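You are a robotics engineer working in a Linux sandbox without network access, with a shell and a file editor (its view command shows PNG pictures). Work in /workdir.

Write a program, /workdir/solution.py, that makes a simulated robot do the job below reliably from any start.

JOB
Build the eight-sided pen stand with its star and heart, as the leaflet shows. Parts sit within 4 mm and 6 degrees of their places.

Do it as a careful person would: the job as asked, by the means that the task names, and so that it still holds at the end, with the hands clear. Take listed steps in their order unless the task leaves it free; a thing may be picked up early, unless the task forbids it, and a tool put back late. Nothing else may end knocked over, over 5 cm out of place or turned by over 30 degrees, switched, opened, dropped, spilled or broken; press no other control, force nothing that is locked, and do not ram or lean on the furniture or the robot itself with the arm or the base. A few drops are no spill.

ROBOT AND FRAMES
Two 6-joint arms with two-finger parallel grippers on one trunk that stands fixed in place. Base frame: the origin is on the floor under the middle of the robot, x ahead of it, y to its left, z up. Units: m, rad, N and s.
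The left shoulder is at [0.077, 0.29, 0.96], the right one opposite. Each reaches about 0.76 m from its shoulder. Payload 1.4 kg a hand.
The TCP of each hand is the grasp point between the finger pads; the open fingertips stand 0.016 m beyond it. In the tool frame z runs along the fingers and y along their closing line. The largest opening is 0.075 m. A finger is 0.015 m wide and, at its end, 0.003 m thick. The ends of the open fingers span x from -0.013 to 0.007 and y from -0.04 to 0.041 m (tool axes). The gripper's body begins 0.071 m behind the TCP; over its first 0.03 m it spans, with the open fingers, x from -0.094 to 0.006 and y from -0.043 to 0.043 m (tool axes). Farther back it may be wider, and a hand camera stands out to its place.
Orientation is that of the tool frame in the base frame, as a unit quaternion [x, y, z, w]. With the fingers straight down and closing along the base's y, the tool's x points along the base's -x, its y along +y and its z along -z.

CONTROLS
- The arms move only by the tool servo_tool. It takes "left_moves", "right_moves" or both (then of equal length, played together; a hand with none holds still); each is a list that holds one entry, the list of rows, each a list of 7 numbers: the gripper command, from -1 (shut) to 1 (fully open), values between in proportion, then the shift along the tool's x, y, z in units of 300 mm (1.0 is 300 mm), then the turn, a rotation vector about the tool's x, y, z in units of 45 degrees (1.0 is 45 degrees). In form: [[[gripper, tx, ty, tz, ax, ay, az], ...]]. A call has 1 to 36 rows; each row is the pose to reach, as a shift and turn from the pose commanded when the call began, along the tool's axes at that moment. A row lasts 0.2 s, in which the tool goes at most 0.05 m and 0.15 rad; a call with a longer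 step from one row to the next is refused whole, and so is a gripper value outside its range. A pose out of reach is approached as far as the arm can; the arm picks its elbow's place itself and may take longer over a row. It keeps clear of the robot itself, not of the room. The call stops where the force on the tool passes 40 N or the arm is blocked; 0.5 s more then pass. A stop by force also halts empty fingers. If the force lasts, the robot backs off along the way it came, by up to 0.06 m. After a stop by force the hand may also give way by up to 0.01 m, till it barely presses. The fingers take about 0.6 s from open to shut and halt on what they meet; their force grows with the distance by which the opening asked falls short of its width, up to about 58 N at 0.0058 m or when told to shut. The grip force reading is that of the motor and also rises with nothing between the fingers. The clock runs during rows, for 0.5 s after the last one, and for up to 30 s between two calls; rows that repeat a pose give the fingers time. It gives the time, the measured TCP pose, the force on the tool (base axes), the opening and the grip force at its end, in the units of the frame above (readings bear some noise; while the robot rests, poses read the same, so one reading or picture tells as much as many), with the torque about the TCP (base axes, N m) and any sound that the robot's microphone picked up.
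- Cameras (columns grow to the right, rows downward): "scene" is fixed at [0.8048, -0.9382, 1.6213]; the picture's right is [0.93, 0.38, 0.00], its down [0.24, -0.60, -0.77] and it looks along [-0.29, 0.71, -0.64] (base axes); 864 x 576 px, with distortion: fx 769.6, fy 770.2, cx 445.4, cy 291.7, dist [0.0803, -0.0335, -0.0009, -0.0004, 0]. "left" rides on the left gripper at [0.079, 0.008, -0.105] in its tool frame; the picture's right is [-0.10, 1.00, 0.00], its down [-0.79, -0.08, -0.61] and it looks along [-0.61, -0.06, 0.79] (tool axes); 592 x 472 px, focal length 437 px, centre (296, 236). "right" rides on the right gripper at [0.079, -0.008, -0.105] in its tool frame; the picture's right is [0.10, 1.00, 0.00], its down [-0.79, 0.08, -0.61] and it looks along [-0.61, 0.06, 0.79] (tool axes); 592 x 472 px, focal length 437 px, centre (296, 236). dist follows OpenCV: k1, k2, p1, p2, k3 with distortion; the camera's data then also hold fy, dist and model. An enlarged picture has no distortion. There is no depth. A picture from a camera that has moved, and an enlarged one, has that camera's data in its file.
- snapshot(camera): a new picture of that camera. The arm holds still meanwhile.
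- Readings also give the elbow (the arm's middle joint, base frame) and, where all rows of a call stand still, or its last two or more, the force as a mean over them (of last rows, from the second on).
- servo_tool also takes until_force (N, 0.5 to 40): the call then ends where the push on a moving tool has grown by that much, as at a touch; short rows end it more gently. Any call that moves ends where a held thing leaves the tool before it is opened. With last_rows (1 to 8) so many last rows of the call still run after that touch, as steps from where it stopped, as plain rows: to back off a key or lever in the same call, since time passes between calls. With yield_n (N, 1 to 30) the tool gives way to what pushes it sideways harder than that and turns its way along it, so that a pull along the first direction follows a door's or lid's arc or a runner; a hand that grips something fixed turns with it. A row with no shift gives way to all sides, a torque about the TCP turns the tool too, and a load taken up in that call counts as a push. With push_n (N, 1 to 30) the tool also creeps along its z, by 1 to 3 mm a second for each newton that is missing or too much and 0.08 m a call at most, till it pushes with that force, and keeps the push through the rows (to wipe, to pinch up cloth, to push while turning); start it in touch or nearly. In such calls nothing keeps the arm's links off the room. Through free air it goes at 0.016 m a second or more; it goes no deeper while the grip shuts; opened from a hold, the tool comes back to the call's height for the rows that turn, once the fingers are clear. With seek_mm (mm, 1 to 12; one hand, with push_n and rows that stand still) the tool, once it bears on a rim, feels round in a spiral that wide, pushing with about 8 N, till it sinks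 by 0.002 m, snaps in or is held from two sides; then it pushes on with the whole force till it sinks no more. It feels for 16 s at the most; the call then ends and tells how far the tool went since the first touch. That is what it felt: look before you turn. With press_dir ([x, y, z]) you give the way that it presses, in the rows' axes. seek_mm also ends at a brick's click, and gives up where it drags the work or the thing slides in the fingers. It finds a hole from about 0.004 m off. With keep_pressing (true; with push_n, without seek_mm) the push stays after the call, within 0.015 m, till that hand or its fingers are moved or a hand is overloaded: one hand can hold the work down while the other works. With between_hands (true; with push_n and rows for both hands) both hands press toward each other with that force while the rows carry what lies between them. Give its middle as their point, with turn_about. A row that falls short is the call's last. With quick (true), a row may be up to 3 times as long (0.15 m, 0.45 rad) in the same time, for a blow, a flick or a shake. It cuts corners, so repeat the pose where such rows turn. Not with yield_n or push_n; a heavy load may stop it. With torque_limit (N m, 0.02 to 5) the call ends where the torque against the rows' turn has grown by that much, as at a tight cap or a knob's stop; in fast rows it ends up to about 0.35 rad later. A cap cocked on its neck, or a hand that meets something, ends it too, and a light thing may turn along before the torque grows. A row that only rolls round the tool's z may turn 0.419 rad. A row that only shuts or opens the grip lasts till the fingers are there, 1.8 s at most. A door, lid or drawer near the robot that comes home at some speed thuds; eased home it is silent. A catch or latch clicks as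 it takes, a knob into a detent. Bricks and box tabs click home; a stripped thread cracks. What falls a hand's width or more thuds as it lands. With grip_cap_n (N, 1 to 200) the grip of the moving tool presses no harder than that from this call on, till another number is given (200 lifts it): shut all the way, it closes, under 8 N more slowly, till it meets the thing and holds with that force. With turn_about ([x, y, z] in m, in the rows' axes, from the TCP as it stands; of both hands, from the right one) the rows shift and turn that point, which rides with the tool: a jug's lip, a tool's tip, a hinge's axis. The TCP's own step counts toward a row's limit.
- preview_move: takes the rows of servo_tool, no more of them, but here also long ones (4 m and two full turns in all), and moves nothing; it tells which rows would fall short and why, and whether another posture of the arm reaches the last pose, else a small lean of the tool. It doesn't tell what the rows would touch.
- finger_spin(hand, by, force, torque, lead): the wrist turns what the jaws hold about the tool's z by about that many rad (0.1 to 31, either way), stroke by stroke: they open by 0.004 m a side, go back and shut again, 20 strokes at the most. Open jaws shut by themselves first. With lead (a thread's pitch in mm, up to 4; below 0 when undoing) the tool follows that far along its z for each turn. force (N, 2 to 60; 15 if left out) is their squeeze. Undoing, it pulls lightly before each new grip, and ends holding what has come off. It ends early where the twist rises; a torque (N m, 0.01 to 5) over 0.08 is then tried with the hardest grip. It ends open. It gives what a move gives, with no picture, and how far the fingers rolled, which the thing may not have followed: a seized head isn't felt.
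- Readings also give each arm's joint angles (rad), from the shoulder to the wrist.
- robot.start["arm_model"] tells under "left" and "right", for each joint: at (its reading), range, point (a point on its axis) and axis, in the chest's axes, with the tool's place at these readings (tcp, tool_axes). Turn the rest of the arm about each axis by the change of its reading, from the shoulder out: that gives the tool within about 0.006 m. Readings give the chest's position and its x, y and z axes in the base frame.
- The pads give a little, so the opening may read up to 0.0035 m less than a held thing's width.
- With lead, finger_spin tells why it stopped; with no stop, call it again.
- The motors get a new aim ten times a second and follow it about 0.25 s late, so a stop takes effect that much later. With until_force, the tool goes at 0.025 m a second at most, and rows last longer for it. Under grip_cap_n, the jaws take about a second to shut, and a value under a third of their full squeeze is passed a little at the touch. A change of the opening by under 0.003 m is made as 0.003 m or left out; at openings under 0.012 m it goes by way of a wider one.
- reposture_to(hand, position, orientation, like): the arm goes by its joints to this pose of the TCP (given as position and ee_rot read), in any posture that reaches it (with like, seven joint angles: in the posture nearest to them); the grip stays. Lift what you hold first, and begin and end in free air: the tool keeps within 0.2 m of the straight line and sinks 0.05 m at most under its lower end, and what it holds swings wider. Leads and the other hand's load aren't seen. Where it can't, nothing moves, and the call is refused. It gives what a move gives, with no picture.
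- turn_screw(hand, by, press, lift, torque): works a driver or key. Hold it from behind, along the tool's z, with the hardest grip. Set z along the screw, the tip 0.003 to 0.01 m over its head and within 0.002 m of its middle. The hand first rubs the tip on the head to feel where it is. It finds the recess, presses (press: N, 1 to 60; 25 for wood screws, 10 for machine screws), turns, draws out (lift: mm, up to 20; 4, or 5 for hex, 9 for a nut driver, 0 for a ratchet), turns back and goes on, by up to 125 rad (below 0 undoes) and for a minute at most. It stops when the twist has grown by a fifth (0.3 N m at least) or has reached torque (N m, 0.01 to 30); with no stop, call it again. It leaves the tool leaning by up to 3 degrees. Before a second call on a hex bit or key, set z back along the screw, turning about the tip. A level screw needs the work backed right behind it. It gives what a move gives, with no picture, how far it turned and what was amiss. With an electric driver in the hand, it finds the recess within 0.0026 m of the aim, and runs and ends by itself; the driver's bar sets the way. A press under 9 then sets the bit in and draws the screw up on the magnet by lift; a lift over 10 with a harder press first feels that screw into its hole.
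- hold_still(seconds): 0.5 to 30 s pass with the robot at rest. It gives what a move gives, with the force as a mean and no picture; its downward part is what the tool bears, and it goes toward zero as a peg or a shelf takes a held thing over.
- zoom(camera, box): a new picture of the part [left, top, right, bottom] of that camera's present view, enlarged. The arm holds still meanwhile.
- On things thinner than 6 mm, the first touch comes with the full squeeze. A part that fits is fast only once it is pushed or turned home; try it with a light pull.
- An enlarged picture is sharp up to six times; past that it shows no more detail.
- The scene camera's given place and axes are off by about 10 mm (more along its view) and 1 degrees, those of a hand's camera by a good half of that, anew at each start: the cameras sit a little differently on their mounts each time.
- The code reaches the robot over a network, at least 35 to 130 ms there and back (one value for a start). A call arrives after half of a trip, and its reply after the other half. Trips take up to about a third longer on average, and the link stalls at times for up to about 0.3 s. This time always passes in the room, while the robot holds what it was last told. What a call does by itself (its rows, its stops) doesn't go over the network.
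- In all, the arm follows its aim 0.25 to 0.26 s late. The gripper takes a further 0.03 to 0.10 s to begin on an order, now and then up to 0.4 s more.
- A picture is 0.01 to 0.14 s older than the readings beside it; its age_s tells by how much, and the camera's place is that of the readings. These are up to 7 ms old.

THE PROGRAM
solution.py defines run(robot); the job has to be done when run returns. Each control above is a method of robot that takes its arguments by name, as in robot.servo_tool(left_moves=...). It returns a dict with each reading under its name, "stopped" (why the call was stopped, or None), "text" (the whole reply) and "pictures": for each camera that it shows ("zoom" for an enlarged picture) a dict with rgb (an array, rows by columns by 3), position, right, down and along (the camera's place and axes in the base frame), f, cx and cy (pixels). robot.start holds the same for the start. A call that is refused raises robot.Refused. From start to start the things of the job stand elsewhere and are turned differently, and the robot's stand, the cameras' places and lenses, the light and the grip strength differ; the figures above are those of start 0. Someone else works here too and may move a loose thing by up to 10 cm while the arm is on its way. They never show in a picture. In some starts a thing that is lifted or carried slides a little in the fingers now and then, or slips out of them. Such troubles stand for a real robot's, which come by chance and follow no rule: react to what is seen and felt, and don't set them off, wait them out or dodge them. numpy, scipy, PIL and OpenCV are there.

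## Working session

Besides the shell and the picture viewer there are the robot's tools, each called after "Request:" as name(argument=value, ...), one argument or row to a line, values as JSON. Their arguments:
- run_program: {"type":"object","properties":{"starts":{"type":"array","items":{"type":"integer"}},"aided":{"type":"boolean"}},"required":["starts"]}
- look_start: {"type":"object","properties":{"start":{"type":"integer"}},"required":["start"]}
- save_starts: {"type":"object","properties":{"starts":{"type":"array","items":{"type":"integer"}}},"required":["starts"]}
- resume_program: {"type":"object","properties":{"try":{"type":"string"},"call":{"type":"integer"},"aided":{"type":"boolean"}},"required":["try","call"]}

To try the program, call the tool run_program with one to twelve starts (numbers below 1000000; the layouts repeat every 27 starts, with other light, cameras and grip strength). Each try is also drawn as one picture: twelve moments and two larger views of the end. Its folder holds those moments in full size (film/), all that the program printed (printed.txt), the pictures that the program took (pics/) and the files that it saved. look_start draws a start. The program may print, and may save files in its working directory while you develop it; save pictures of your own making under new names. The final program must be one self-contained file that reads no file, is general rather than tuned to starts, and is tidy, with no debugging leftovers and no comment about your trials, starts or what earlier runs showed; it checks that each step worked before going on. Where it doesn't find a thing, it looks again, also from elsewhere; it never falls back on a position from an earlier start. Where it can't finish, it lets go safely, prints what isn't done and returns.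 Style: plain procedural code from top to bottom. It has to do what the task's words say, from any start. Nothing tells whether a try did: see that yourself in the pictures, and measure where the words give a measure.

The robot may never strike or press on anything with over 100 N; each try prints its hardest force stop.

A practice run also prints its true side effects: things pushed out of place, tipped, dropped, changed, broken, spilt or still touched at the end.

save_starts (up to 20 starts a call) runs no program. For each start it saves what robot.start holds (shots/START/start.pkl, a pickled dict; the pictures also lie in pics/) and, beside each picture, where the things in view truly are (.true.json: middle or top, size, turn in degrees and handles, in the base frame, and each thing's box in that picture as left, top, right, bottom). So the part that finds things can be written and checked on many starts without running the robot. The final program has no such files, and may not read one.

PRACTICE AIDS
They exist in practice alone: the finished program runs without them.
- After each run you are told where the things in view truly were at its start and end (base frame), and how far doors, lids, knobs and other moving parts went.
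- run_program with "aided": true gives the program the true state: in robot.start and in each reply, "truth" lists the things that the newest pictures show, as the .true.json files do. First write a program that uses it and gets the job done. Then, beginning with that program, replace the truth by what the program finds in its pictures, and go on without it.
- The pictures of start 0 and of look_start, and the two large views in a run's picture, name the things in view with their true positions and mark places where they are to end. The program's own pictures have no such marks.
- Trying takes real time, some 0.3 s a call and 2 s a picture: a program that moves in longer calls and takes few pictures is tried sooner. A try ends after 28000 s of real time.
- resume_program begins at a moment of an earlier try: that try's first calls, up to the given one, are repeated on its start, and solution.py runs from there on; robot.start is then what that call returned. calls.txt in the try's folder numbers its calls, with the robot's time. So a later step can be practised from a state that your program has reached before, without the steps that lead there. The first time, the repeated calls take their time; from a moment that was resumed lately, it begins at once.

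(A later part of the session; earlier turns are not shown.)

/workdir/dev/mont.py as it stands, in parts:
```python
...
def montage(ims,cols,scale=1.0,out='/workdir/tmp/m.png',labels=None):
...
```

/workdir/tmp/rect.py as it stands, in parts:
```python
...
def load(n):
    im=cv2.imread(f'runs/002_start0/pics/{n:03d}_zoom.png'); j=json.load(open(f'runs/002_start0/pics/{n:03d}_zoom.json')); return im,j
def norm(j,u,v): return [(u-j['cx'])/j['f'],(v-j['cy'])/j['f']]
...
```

View /workdir/tmp/leaflet.png

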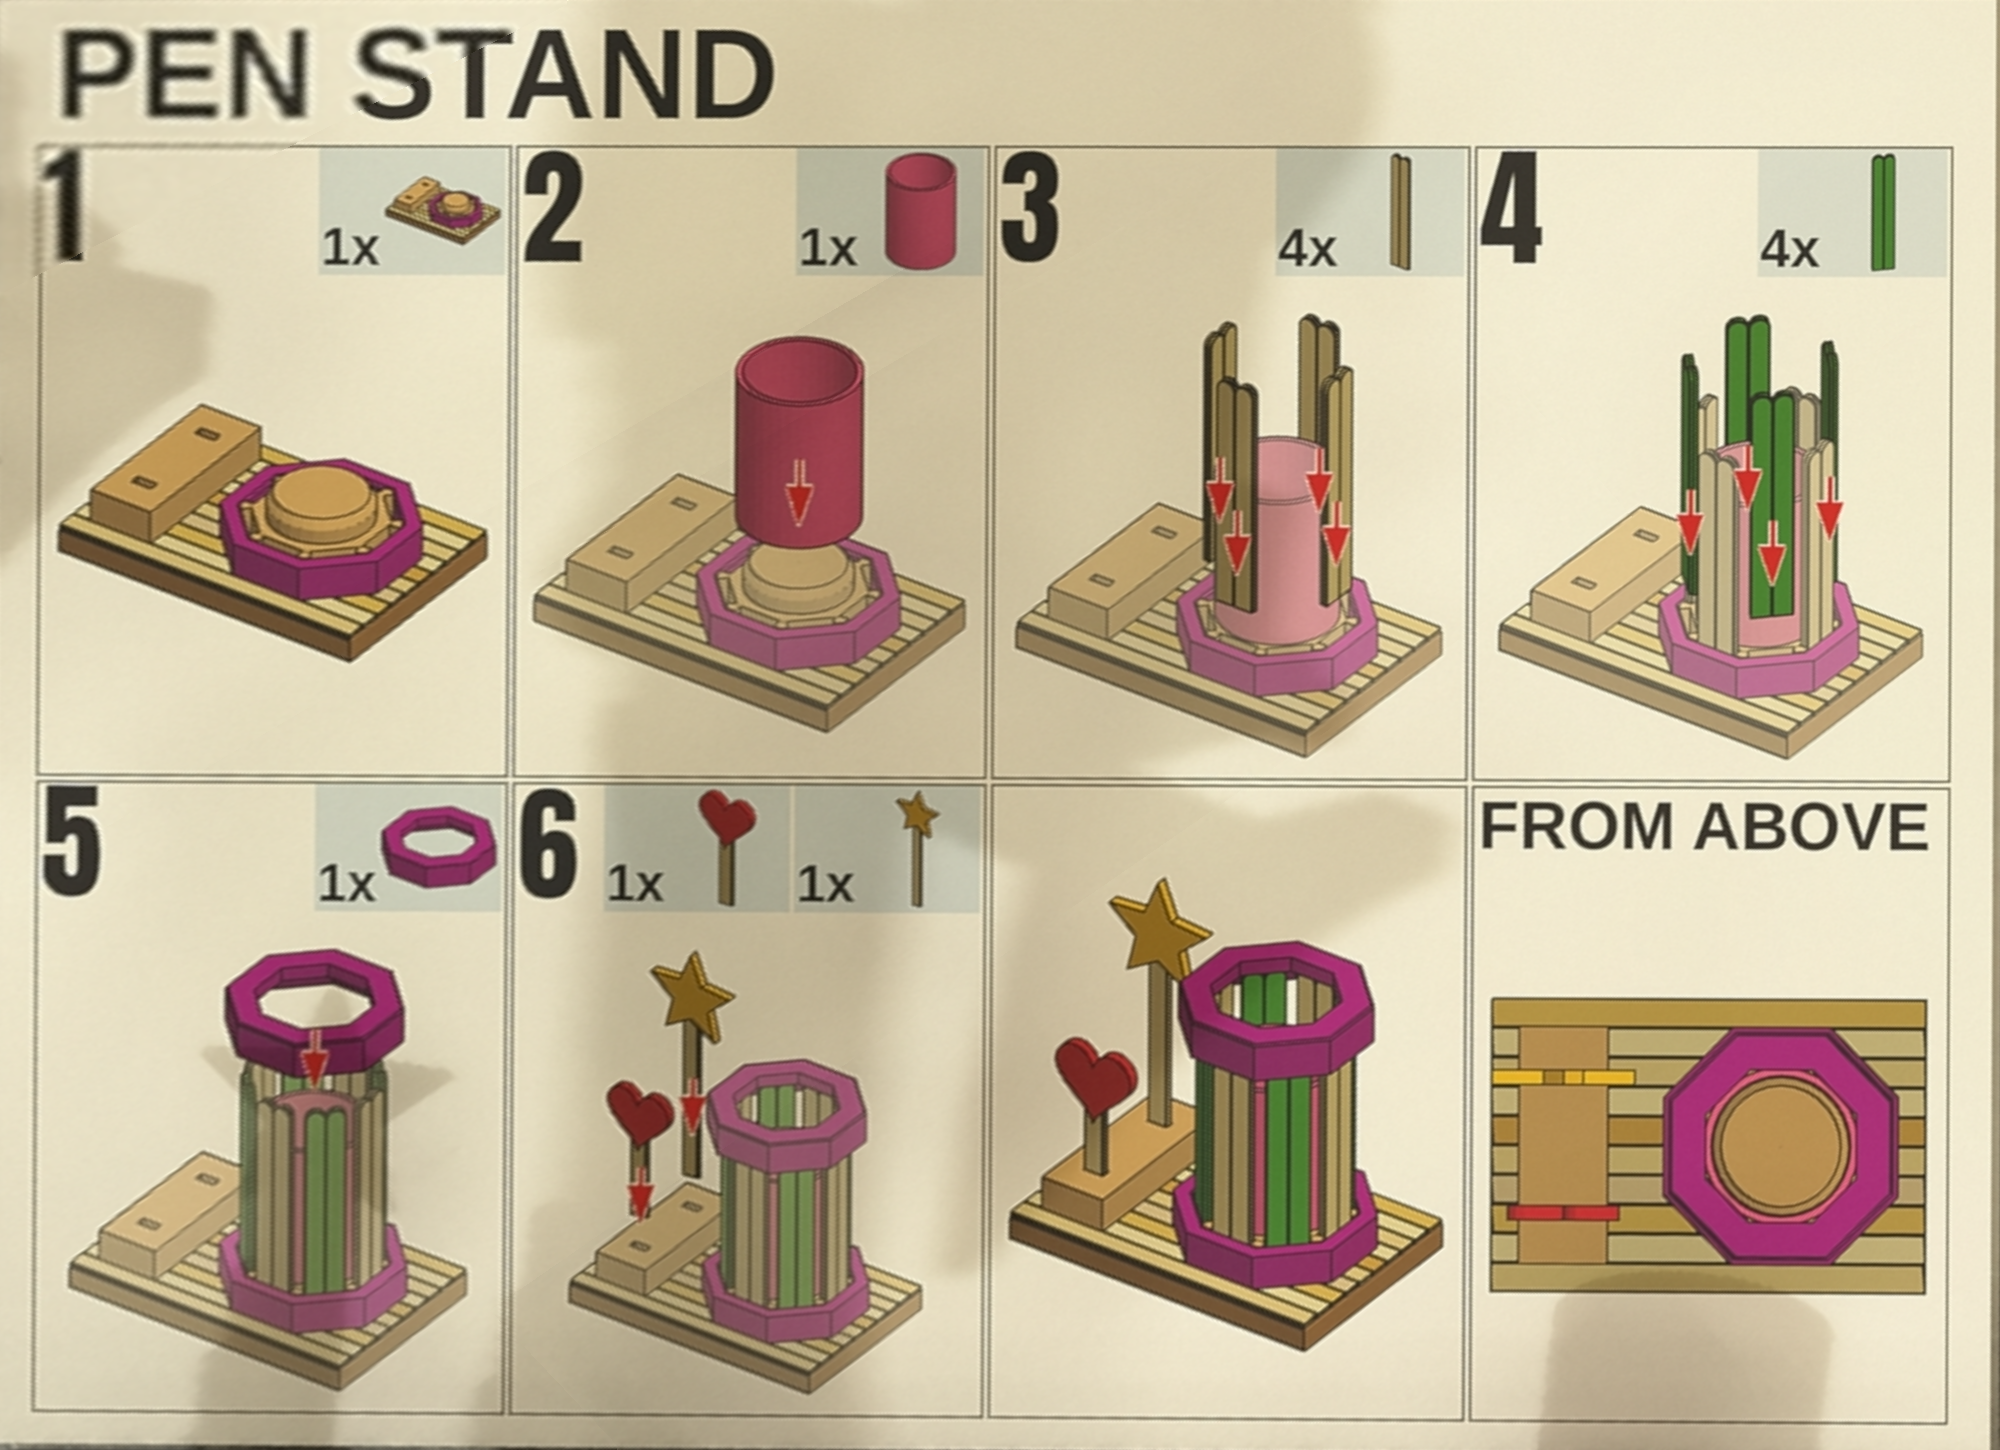

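View /workdir/start0/pics/000_scene.png

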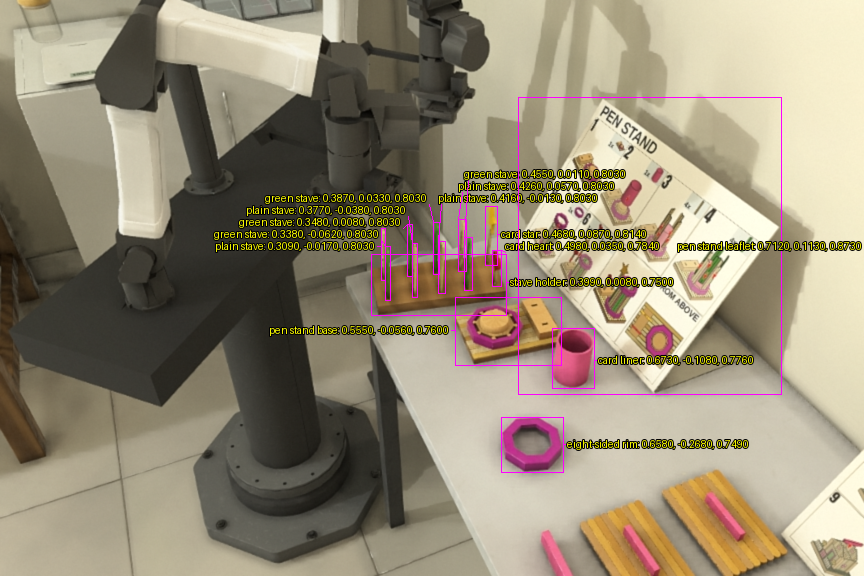

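```bash
cd /workdir; cat dev/geo1.py; echo ------; cat dev/geo3.py | head -80; echo; python3 - <<'E'
import json,pickle,numpy as np,glob
print(open(glob.glob('shots/12/pics/*scene.true.json')[0]).read()[:1500])
for s in range(20):
    st=pickle.load(open(f'shots/{s}/start.pkl','rb')); tr=json.load(open(glob.glob(f'shots/{s}/pics/*scene.true.json')[0]))
    tr=tr if isinstance(tr,list) else tr.get('things',tr)
    p=st['pictures']['scene']
    h=[t for t in tr if t['name']=='stave holder'][0]
    c=np.array(h['middle'][:2]); d=p['position'][:2]-c
    print(s,'holder',c,'dL %.3f az %.0f dR %.3f'%(np.linalg.norm(c-[.06,.3]),np.degrees(np.arctan2(c[1]-.3,c[0]-.06)),np.linalg.norm(c-[.06,-.3])),{k:v for k,v in h.items() if 'turn' in k},'cam az %.0f d %.2f z %.2f f %.0f'%(np.degrees(np.arctan2(d[1],d[0])),np.linalg.norm(d),p['position'][2],p['f']))
E
```

```text
import sys; sys.path.insert(0,'/workdir/dev')
from base0 import *
import cv2
from scipy.optimize import least_squares
from scipy.ndimage import map_coordinates
def cam_T(p):
    R=np.array([p['right'],p['down'],p['along']]).T; u,_,vt=np.linalg.svd(R)
    return T(u@vt,p['position'])
def proj(p,C,X):   # C: object->camera
    Y=X@C[:3,:3].T+C[:3,3]
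    return np.stack([p['cx']+p['f']*Y[...,0]/Y[...,2],p['cy']+p['f']*Y[...,1]/Y[...,2]],-1)
def octa(a,z,cx=0):
    t=np.radians(22.5+45*np.arange(8)); r=a/np.cos(np.pi/8)
    return np.c_[cx+r*np.cos(t),r*np.sin(t),np.full(8,z)]
def rect(x0,x1,y0,y1,z): return np.array([[x0,y0,z],[x1,y0,z],[x1,y1,z],[x0,y1,z]],float)
def loop(P): return [(P[i],P[(i+1)%len(P)]) for i in range(len(P))]
G0=dict(ro=42,ri=34,zr=30,zp=12,rc=28.5,zc=29,pw=10.8,bx0=-68,bx1=-36,by=42,zb=30,sx=-52,sy=24,sl=5,sw=2,rx=26,br=21,zt=41)
def edges(g):
    E=[]
    E+=[(a,b,'ro') for a,b in loop(octa(g['ro'],g['zr'],g['rx']))]
    E+=[(a,b,'ri') for a,b in loop(octa(g['ri'],g['zr'],g['rx']))]
    E+=[(a,b,'rb') for a,b in loop(octa(g['ro'],g['zp'],g['rx']))]
    E+=[(a,b,'pl') for a,b in loop(rect(-78,78,-52,52,g['zp']))]
    E+=[(a,b,'pb') for a,b in loop(rect(-78,78,-52,52,0))]
    E+=[(a,b,'bl') for a,b in loop(rect(g['bx0'],g['bx1'],-g['by'],g['by'],g['zb']))]
    for s in(-1,1): E+=[(a,b,'sl') for a,b in loop(rect(g['sx']-g['sl'],g['sx']+g['sl'],s*g['sy']-g['sw'],s*g['sy']+g['sw'],g['zb']))]
    for k in range(8):
        R=Rz(k*np.pi/4); o=np.array([g['rx'],0,0])
        P=rect(g['rc'],g['ri'],-g['pw'],g['pw'],g['zc'])@R.T+o
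        E+=[(P[0],P[1],'pe'),(P[2],P[3],'pe'),(P[3],P[0],'pi')]
    t=np.linspace(0,2*np.pi,24,endpoint=False)
    E+=[(a,b,'bo') for a,b in loop(np.c_[g['rx']+g['br']*np.cos(t),g['br']*np.sin(t),np.full(24,g['zt'])])]
    return [(a/1000,b/1000,n) for a,b,n in E]
def draw(p,C,g,s=2):
    im=cv2.resize(p['rgb'][...,::-1],None,fx=s,fy=s,interpolation=cv2.INTER_CUBIC).copy()
    for a,b,n in edges(g):
        u=((proj(p,C,np.array([a,b]))+0.0)*s-0.5)*16
        cv2.line(im,tuple(u[0].astype(int)),tuple(u[1].astype(int)),(0,255,0),1,cv2.LINE_AA,4)
    return im
L=pickle.load(open('/workdir/runs/005_start19/log.pkl','rb'))
P=[(t,list(r['pictures'].values())[0]) for t,r,c in L if r.get('pictures')]
B=T(Rz(np.radians(46)),[0.492,-0.098,0.74])
if __name__=='__main__':
    from mont import montage
    sel=[p for t,p in P if t=='ring']
    montage([draw(p,np.linalg.inv(cam_T(p))@B,G0,1) for p in sel],4,0.8)
------
from geo2 import *
g=pickle.load(open('/workdir/tmp/g.pkl','rb'))
LL=[(t,list(r['pictures'].values())[0]) for t,r,c in L if r.get('pictures')]
Q=[];last=None
for t,r,c in L:
    if 'right_position' in r: last=r
    if r.get('pictures'): Q.append(q6(last,'right'))
for (t,p),q in zip(LL,Q):
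    if t not in('small','snap','base','ring'): continue
    C=fit(p,coarse(p,np.linalg.inv(cam_T(p))@B,g),g)
    true=B@np.linalg.inv(C); read=cam_T(p)
    X=np.array([0,-0.05,0.2,1.])
    print(t,q,'pos',np.round((true-read)[:3,3]*1000,1),'rot',np.round(np.degrees(logR(true[:3,:3]@read[:3,:3].T)),2),'tip',np.round(((true-read)@X)[:3]*1000,2))

{"time_s": 0.0, "things": [{"name": "pen stand base", "centre": [0.467, -0.109, 0.76], "size": [0.156, 0.104, 0.041], "yaw": -135.0, "tilt": 0, "foot_top_z": [0.74, 0.781], "box": [405, 298, 519, 391]}, {"name": "card liner", "centre": [0.583, -0.016, 0.776], "size": [0.056, 0.056, 0.072], "yaw": 145.0, "tilt": 0, "foot_top_z": [0.74, 0.812], "box": [522, 273, 562, 325]}, {"name": "eight-sided rim", "centre": [0.723, -0.273, 0.749], "size": [0.08, 0.08, 0.018], "yaw": -109.0, "tilt": 0, "foot_top_z": [0.74, 0.758], "box": [586, 440, 652, 506]}, {"name": "card star", "centre": [0.45, 0.111, 0.814], "size": [0.051, 0.005, 0.137], "yaw": -42.0, "tilt": 3, "foot_top_z": [0.746, 0.883], "box": [469, 188, 490, 231]}, {"name": "card heart", "centre": [0.493, 0.069, 0.784], "size": [0.039, 0.005, 0.077], "yaw": -42.0, "tilt": 3, "foot_top_z": [0.746, 0.823], "box": [489, 230, 506, 262]}, {"name": "plain stave", "centre": [0.325, -0.032, 0.803], "size": [0.02, 0.004, 0.114], "yaw": -42.0, "tilt": 3, "foot_top_z": [0.746, 0.86], "box": [384, 251, 393, 292]}, {"name": "green stave", "centre": [0.356, 0.003, 0.803], "size": [0.02, 0.004, 0.114], "yaw": -42.0, "tilt": 3, "foot_top_z": [0.746, 0.86], "box": [408, 232, 417, 280]}, {"name": "plain stave", "centre": [0.396, -0.033, 0.803], "size": [0.02, 0.004, 0.114], "yaw": -42.0, "tilt": 3, "foot_top_z": [0.746, 0.86], "box": [425, 253, 436, 300]}, {"name": "green stave", "centre": [0.365, -0.068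, 0.803], "size": [0.02, 0.004, 0.114], "yawTraceback (most recent call last):
  File "<stdin>", line 8, in <module>
KeyError: 'middle'
```

```bash
cd /workdir; python3 - <<'E'
import json,pickle,numpy as np,glob
for s in range(20):
    st=pickle.load(open(f'shots/{s}/start.pkl','rb')); tr=json.load(open(glob.glob(f'shots/{s}/pics/*scene.true.json')[0]))['things']
    p=st['pictures']['scene']
    h=[t for t in tr if t['name']=='stave holder'][0]
    c=np.array(h['centre'][:2]); d=p['position'][:2]-c
    a=np.radians(h['yaw']); R=np.array([[np.cos(a),np.sin(a)],[-np.sin(a),np.cos(a)]])
    o=''
    for n in('pen stand base','card liner','eight-sided rim','pen stand leaflet'):
        t=[t for t in tr if t['name']==n]
        if t: o+=' %s(%4.0f,%4.0f,%4.0f)'%(n.split()[-1][:4],*(R@(np.array(t[0]['centre'][:2])-c)*1000),(t[0]['yaw']-h['yaw']+180)%360-180)
    print('%2d'%s,'dL %.3f az %.0f yaw %.0f'%(np.linalg.norm(c-[.06,.3]),np.degrees(np.arctan2(c[1]-.3,c[0]-.06)),h['yaw']),'R(%4.0f,%4.0f)'%tuple(R@([.06,-.3]-c)*1000),'cam az %.0f d %.2f z %.2f f %.0f'%(np.degrees(np.arctan2(d[1],d[0])),np.linalg.norm(d),p['position'][2],p['f']),o)
E
cat dev/geo2.py
```

```text
 0 dL 0.447 az -41 yaw -58 R(  82,-451) cam az -67 d 1.03 z 1.62 f 770  base( 137,  98, -84) line( 244, 171,  50) rim( 371,  73,  85) leaf(  77, 321,  15)
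 1 dL 0.419 az -33 yaw -45 R(  15,-513) cam az -77 d 0.71 z 1.48 f 549  base( 156, 112,-167) line( 127, -38, 105) rim( 395, -69,  63) leaf( 120, 303,   0)
 2 dL 0.408 az -29 yaw -34 R( -71,-531) cam az -76 d 0.80 z 1.47 f 636  base( 213,   4,-175) line( 226,-155,-170) rim( 389, -67,  -3)
 3 dL 0.410 az -31 yaw -44 R(  17,-523) cam az -70 d 1.00 z 1.65 f 770  base( 159,  12,  71) line( 314,  69,  73) rim( 348, -62, 153) leaf( 205, 259,  -5)
 4 dL 0.465 az -22 yaw -45 R(  -6,-602) cam az -71 d 0.82 z 1.44 f 609  base( 221,  -6, -87) line( 362,  45,  13) rim( 357,-100,  41)
 5 dL 0.487 az -36 yaw -46 R( -48,-503) cam az -79 d 0.78 z 1.35 f 741  base( 163,  80,  10) line( 311, -17, 158) rim( 166, -53, -98)
 6 dL 0.475 az -32 yaw -47 R( -20,-532) cam az -81 d 0.86 z 1.32 f 697  base( 261,-108, 178) line( 203,  11,-111) rim( 388,  21,  97) leaf( 139, 241,   2)
 7 dL 0.400 az -27 yaw -40 R(  -5,-547) cam az -77 d 0.96 z 1.72 f 770  base( 160, -32,-105) line( 425,  33,  51) rim( 370,-113, 132) leaf( 208, 237,  -8)
 8 dL 0.449 az -39 yaw -44 R( -30,-470) cam az -73 d 1.05 z 1.64 f 770  base( 177,  63,  92) line( 444,  13,  15) rim( 308,  97,  -8)
 9 dL 0.469 az -24 yaw -37 R( -95,-586) cam az -70 d 0.58 z 1.56 f 654  base( 169,  22,  77) line( 130,-136,  58) rim( 313,  -8,  84)
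10 dL 0.439 az -22 yaw -45 R(  19,-593) cam az -89 d 0.77 z 1.41 f 589  base( 185,   8,-141) line( 204,-166,  30) rim( 372, -96, 147) leaf( 155, 224,   0)
11 dL 0.495 az -37 yaw -43 R( -83,-489) cam az -79 d 1.07 z 1.67 f 770  base( 172,  37,  -5) line( 207, -71,  15) rim( 382, -71, 106)
12 dL 0.446 az -39 yaw -42 R( -44,-466) cam az -78 d 0.64 z 1.57 f 580  base( 130, -52, -93) line( 154,  95,-173) rim( 430,  -3, -67) leaf( 182, 273,  -8)
13 dL 0.437 az -38 yaw -41 R( -43,-476) cam az -78 d 0.65 z 1.53 f 589  base( 186,  52,-110) line( 110, -89, 108) rim( 387, -34, 159)
14 dL 0.457 az -31 yaw -36 R(-102,-524) cam az -74 d 1.08 z 1.63 f 770  base( 205, -37, 135) line( 282,-220,  87) rim( 391,-133, 124)
15 dL 0.465 az -30 yaw -41 R( -63,-544) cam az -88 d 1.07 z 1.53 f 770  base( 281,  28,   5) line( 353, -92, -84) rim( 197, -97,  10)
16 dL 0.438 az -41 yaw -44 R( -20,-457) cam az -59 d 0.59 z 1.57 f 598  base( 157,  91,   3) line( 209, -43, 110) rim( 346, -18, -75) leaf( 174, 299,   2)
17 dL 0.408 az -32 yaw -38 R( -37,-515) cam az -60 d 0.82 z 1.30 f 617  base( 180,  21, 105) line( 141,-120, -31) rim( 315,-108,  24) leaf( 197, 244,  -4)
18 dL 0.469 az -32 yaw -36 R(-116,-514) cam az -73 d 0.85 z 1.39 f 641  base( 162,  34,  87) line( 373, -10, 146) rim( 314,-157,-170)
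19 dL 0.429 az -37 yaw -42 R( -26,-484) cam az -61 d 0.69 z 1.50 f 529  base( 160, -44,  88) line( 442, -87,-100) rim( 284, -89, 117)
from geo1 import *
def prism(P2,z0,z1):
    P2=np.asarray(P2)[:,:2]; pl=[[0,0,1,-z1],[0,0,-1,z0]]
    for a,b in loop(P2):
        n=np.array([b[1]-a[1],a[0]-b[0]]); n/=np.linalg.norm(n); pl.append([*n,0,-n@a])
    pl=np.array(pl,float); pl[:,3]/=1000; return pl
def solids(g):
    t=np.linspace(0,2*np.pi,16,endpoint=False)
    S_=[prism(rect(-78,78,-52,52,0),0,g['zp']),prism(rect(g['bx0'],g['bx1'],-g['by'],g['by'],0),0,g['zb']),
        prism(np.c_[g['rx']+g['br']*np.cos(t),g['br']*np.sin(t)],0,g['zt']),prism(np.c_[g['rx']+25*np.cos(t),25*np.sin(t)],0,g['zt']-3)]
    o,i=octa(g['ro'],0,g['rx']),octa(g['ri'],0,g['rx'])
    for k in range(8): S_.append(prism([i[k],o[k],o[(k+1)%8],i[(k+1)%8]],0,g['zr']))
    return S_
def hidden(eye,X,Ss):
    D=eye-X; out=np.zeros(len(X),bool); Ln=np.linalg.norm(D,axis=1)
    for pl in Ss:
        a=X@pl[:,:3].T+pl[:,3]+1e-4; b=D@pl[:,:3].T
        t=-a/np.where(np.abs(b)<1e-12,1e-12,b)
        lo=np.where(b<0,t,0).max(1); hi=np.where(b>=0,t,1).min(1)
        out|=hi>np.maximum(lo,0)
    return out
E0=edges(G0)
IDX=[];FR=[]
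for i,(a,b,n) in enumerate(E0):
    m=max(2,int(np.linalg.norm(b-a)/0.002))
    for k in range(m): IDX.append(i); FR.append(0.12+0.76*(k+0.5)/m)
IDX=np.array(IDX);FR=np.array(FR)[:,None];KIND=np.array([E0[i][2] for i in IDX])
def samples(g):
    E=edges(g); A=np.array([e[0] for e in E])[IDX]; Bb=np.array([e[1] for e in E])[IDX]
    return A+(Bb-A)*FR,(Bb-A)/np.linalg.norm(Bb-A,axis=1)[:,None]
def mag(rgb):
    f=rgb.astype(np.float32); return (np.minimum(f[...,0],f[...,2])-f[...,1])/(f.sum(-1)+30)
def coarse(p,C,g):
    m=np.zeros(p['rgb'].shape[:2],np.uint8)
    o=[octa(g['ro'],z,g['rx'])/1000 for z in(g['zp'],g['zr'])]
    cv2.fillConvexPoly(m,cv2.convexHull(proj(p,C,np.vstack(o)).astype(np.int32)),1)
    cv2.fillConvexPoly(m,proj(p,C,octa(g['ri'],g['zr'],g['rx'])/1000).astype(np.int32),0)
    M=np.pad((mag(p['rgb'])>0.1).astype(np.float32),120)
    r=cv2.matchTemplate(M,m.astype(np.float32),cv2.TM_CCORR); y,x=np.unravel_index(r.argmax(),r.shape)
    return T(rv([-(y-120)/p['f'],(x-120)/p['f'],0]))@C
def measure(p,C,g,R):
    X,D=samples(g); eye=np.linalg.inv(C)[:3,3]
    u=proj(p,C,X); t=proj(p,C,X+D*1e-4)-u; t/=np.linalg.norm(t,axis=1)[:,None]; n=t[:,::-1]*[1,-1]
    H,W=p['rgb'].shape[:2]
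    ok=~hidden(eye,X,solids(g))&(u[:,0]>3)&(u[:,1]>3)&(u[:,0]<W-3)&(u[:,1]<H-3)
    s=np.arange(-R-1,R+1.01,0.5)
    Q=(u[:,None]+s[None,:,None]*n[:,None]-0.5).astype(np.float32)
    im=cv2.GaussianBlur(p['rgb'].astype(np.float32),(0,0),0.8)
    prof=cv2.remap(im,Q[...,0],Q[...,1],cv2.INTER_CUBIC,borderMode=cv2.BORDER_REPLICATE)
    gr=np.linalg.norm(prof[:,2:]-prof[:,:-2],axis=2); s=s[1:-1]
    pk=np.zeros_like(gr); pk[:,1:-1]=gr[:,1:-1]*((gr[:,1:-1]>=gr[:,2:])&(gr[:,1:-1]>gr[:,:-2]))
    k=np.clip((pk*np.exp(-0.5*(s/R)**2)).argmax(1),1,len(s)-2); i=np.arange(len(X))
    a,b,c=gr[i,k-1],gr[i,k],gr[i,k+1]
    off=s[k]+0.5*np.clip(0.5*(a-c)/np.minimum(a-2*b+c,-1e-6),-1,1)
    ok&=pk[i,k]>7
    return ok,u+off[:,None]*n,n
def dT(x): return T(rv(x[:3]),x[3:6])
def fit(p,C,g,Rs=(14,10,7,5,3,2)):
    X,_=samples(g)
    for R in Rs:
        R=R*max(1,p['f']/900)
        ok,q,n=measure(p,C,g,R)
        r=least_squares(lambda x:((proj(p,C@dT(x),X[ok])-q[ok])*n[ok]).sum(1),np.zeros(6),loss='cauchy',f_scale=R/5,x_scale=[.01]*3+[.001]*3)
        C=C@dT(r.x)
    return C
if __name__=='__main__':
    from mont import montage
    g=dict(G0)
    sel=[p for t,p in P if t in('ring','base')]; sel=sel[:8]+sel[10:]+[p for t,p in P if t=='pocket']
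    Cs=[fit(p,coarse(p,np.linalg.inv(cam_T(p))@B,g),g) for p in sel]
    keys=list(g)
    for R in (4,3,3,2,2):
        Ms=[measure(p,C,g,R*max(1,p['f']/900)) for p,C in zip(sel,Cs)]
        def res(x):
            gg={k:g[k]+x[i] for i,k in enumerate(keys)}; X,_=samples(gg); o=len(keys)
            return np.concatenate([((proj(p,C@dT(x[o+6*i:o+6*i+6]/1000),X[ok])-q[ok])*n[ok]).sum(1) for i,(p,C,(ok,q,n)) in enumerate(zip(sel,Cs,Ms))])
        r=least_squares(res,np.zeros(len(keys)+6*len(sel)),loss='cauchy',f_scale=R/6,max_nfev=15)
        g={k:g[k]+r.x[i] for i,k in enumerate(keys)}; o=len(keys)
        Cs=[C@dT(r.x[o+6*i:o+6*i+6]/1000) for i,C in enumerate(Cs)]
        print({k:round(float(v),2) for k,v in g.items()},np.median(np.abs(r.fun)))
    pickle.dump(g,open('/workdir/tmp/g.pkl','wb'))
    montage([draw(p,C,g,2) for p,C in list(zip(sel,Cs))[-4:]],2,0.8)
```

```bash
cd /workdir; cat dev/mont.py; python3 dev/mont.py 4 0.55 $(for s in $(seq 0 19); do ls shots/$s/pics/*scene.png; done); python3 - <<'E'
import pickle
st=pickle.load(open('/workdir/shots/12/start.pkl','rb'))
print({k:(v if k!='rgb' else v.shape) for k,v in st['pictures']['scene'].items()})
L=pickle.load(open('/workdir/runs/006_start12/log.pkl','rb'))
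for t,r,c in L[:6]:
    for k,p in r.get('pictures',{}).items(): print(t,k,{k:(v if k!='rgb' else v.shape) for k,v in p.items()})
E
```

```text
import sys,glob,cv2,numpy as np
def montage(ims,cols,scale=1.0,out='/workdir/tmp/m.png',labels=None):
    H=int(max(i.shape[0] for i in ims)*scale); W=int(max(i.shape[1] for i in ims)*scale)
    rows=(len(ims)+cols-1)//cols
    M=np.zeros((rows*H,cols*W,3),np.uint8)
    for k,i in enumerate(ims):
        s=min(H/i.shape[0],W/i.shape[1])
        i=cv2.resize(i,None,fx=s,fy=s,interpolation=cv2.INTER_AREA)[:H,:W].copy()
        if labels: cv2.putText(i,labels[k],(4,16),0,0.5,(0,0,0),3); cv2.putText(i,labels[k],(4,16),0,0.5,(0,255,255),1)
        M[k//cols*H:k//cols*H+i.shape[0],k%cols*W:k%cols*W+i.shape[1]]=i
    cv2.imwrite(out,M)
if __name__=='__main__':
    fs=sys.argv[3:]
    montage([cv2.imread(f) for f in fs],int(sys.argv[1]),float(sys.argv[2]),labels=[f.split('/')[-1][:-4] for f in fs])
{'position': array([ 0.5346, -0.6103,  1.5684]), 'right': array([0.9834, 0.1816, 0.    ]), 'down': array([ 0.1457, -0.7886, -0.5974]), 'along': array([-0.1085,  0.5875, -0.8019]), 'f': 579.8, 'cx': 445.4, 'cy': 291.7, 'fy': 580.2, 'dist': array([ 0.0803, -0.0335, -0.0009, -0.0004,  0.    ]), 'model': 'radial', 'age_s': 0.028, 'rgb': (576, 864, 3)}
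s_holder zoom {'position': array([ 0.5346, -0.6103,  1.5684]), 'right': array([0.9834, 0.1816, 0.    ]), 'down': array([ 0.1457, -0.7886, -0.5974]), 'along': array([-0.1085,  0.5875, -0.8019]), 'f': 3126.6, 'cx': 476.9, 'cy': 439.3, 'age_s': 0.05, 'rgb': (576, 864, 3)}
s_base zoom {'position': array([ 0.5346, -0.6103,  1.5684]), 'right': array([0.9834, 0.1816, 0.    ]), 'down': array([ 0.1457, -0.7886, -0.5974]), 'along': array([-0.1085,  0.5875, -0.8019]), 'f': 4178.9, 'cx': 326.8, 'cy': -52.3, 'age_s': 0.054, 'rgb': (576, 864, 3)}
s_liner zoom {'position': array([ 0.5346, -0.6103,  1.5684]), 'right': array([0.9834, 0.1816, 0.    ]), 'down': array([ 0.1457, -0.7886, -0.5974]), 'along': array([-0.1085,  0.5875, -0.8019]), 'f': 5229.3, 'cx': -391.6, 'cy': 231.2, 'age_s': 0.047, 'rgb': (576, 864, 3)}
s_rim zoom {'position': array([ 0.5346, -0.6103,  1.5684]), 'right': array([0.9834, 0.1816, 0.    ]), 'down': array([ 0.1457, -0.7886, -0.5974]), 'along': array([-0.1085,  0.5875, -0.8019]), 'f': 5262.3, 'cx': -1097.2, 'cy': -1274.3, 'age_s': 0.051, 'rgb': (576, 864, 3)}
```

View /workdir/tmp/m.png

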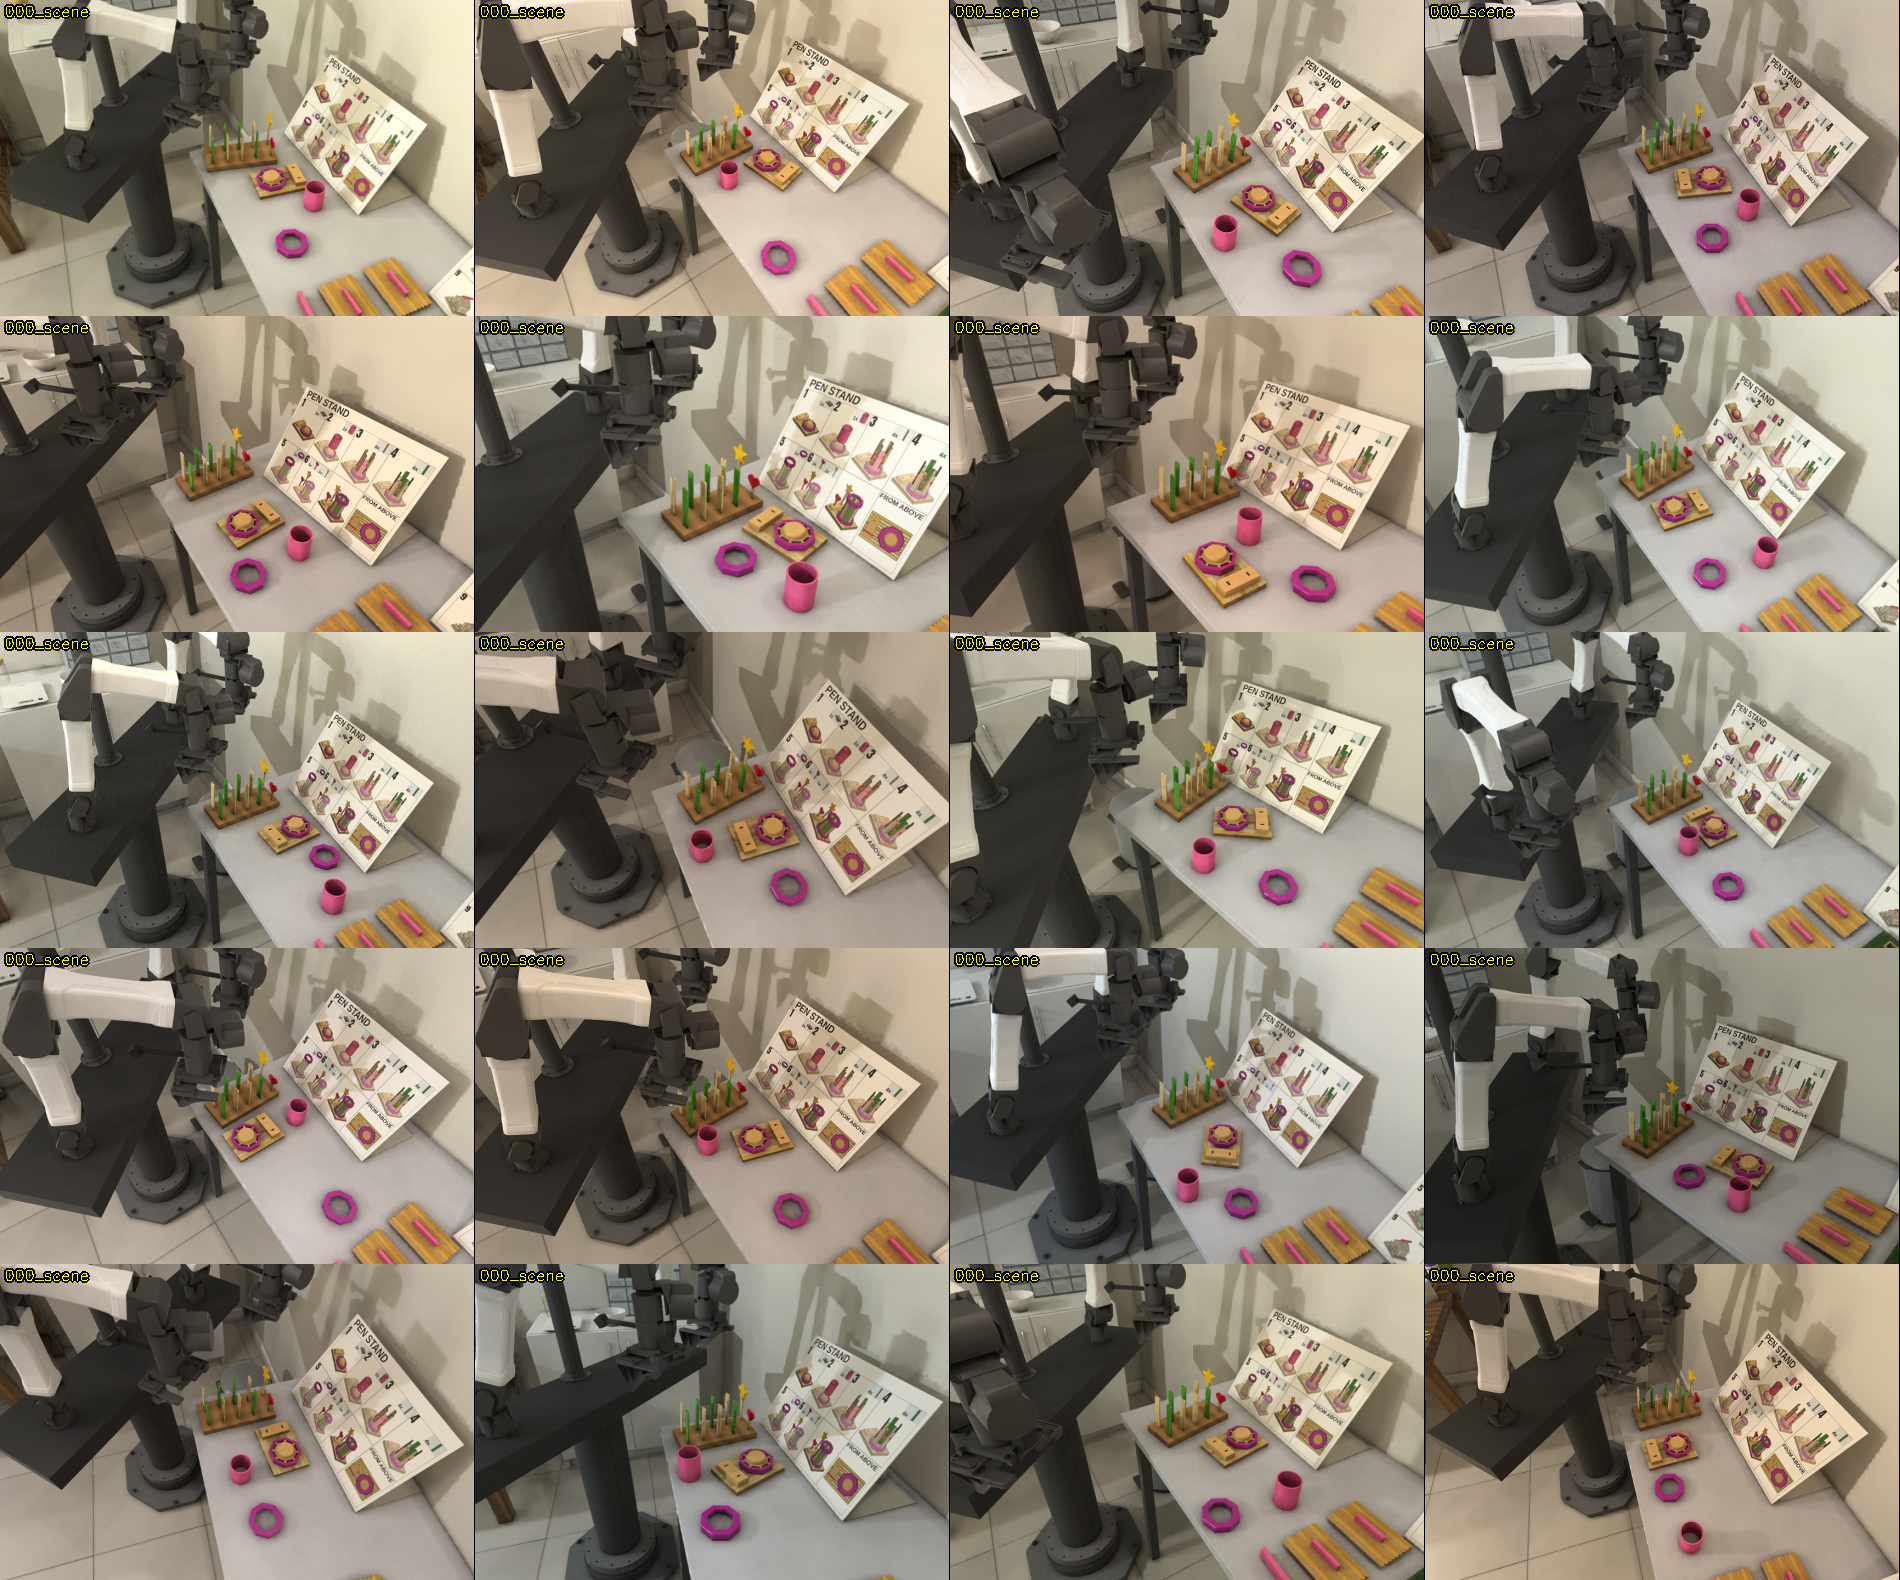

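```bash
cd /workdir; ls runs/006_start12/pics/*.png | sed 's/.*\///' | tr '\n' ' '; python3 - <<'E'
import pickle,sys
sys.path.insert(0,'dev')
from mont import montage
L=pickle.load(open('/workdir/runs/006_start12/log.pkl','rb'))
P=[(t,list(r['pictures'].values())[0]) for t,r,c in L if r.get('pictures')]
print([(i,t) for i,(t,p) in enumerate(P) if not t.startswith('cal')])
sel=[0,1,2,3,5,12,20,28,33,40,48,54]
montage([P[i][1]['rgb'][...,::-1] for i in sel],3,0.75,labels=[str(i)+P[i][0] for i in sel])
E
```

```text
000_left.png 000_right.png 000_scene.png 003_zoom.png 004_zoom.png 005_zoom.png 006_zoom.png 009_left.png 011_left.png 014_left.png 016_left.png 019_left.png 021_left.png 024_left.png 026_left.png 028_left.png 031_left.png 033_left.png 035_left.png 038_left.png 040_left.png 043_left.png 045_left.png 047_left.png 050_left.png 052_left.png 055_left.png 057_left.png 060_left.png 062_left.png 064_left.png 067_left.png 069_left.png 073_right.png 075_right.png 078_right.png 080_right.png 082_right.png 085_right.png 087_right.png 090_right.png 092_right.png 094_right.png 097_right.png 099_right.png 102_right.png 104_right.png 106_right.png 109_right.png 111_right.png 113_right.png 115_right.png 118_right.png 120_right.png 122_right.png 124_right.png 127_right.png 129_right.png 131_right.png 136_right.png 137_zoom.png 140_right.png 141_zoom.png 144_right.png 145_zoom.png 146_zoom.png [(0, 's_holder'), (1, 's_base'), (2, 's_liner'), (3, 's_rim'), (56, 'hand'), (57, 'hand'), (58, 'hand'), (59, 'hand'), (60, 'star'), (61, 'star'), (62, 'star')]
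```

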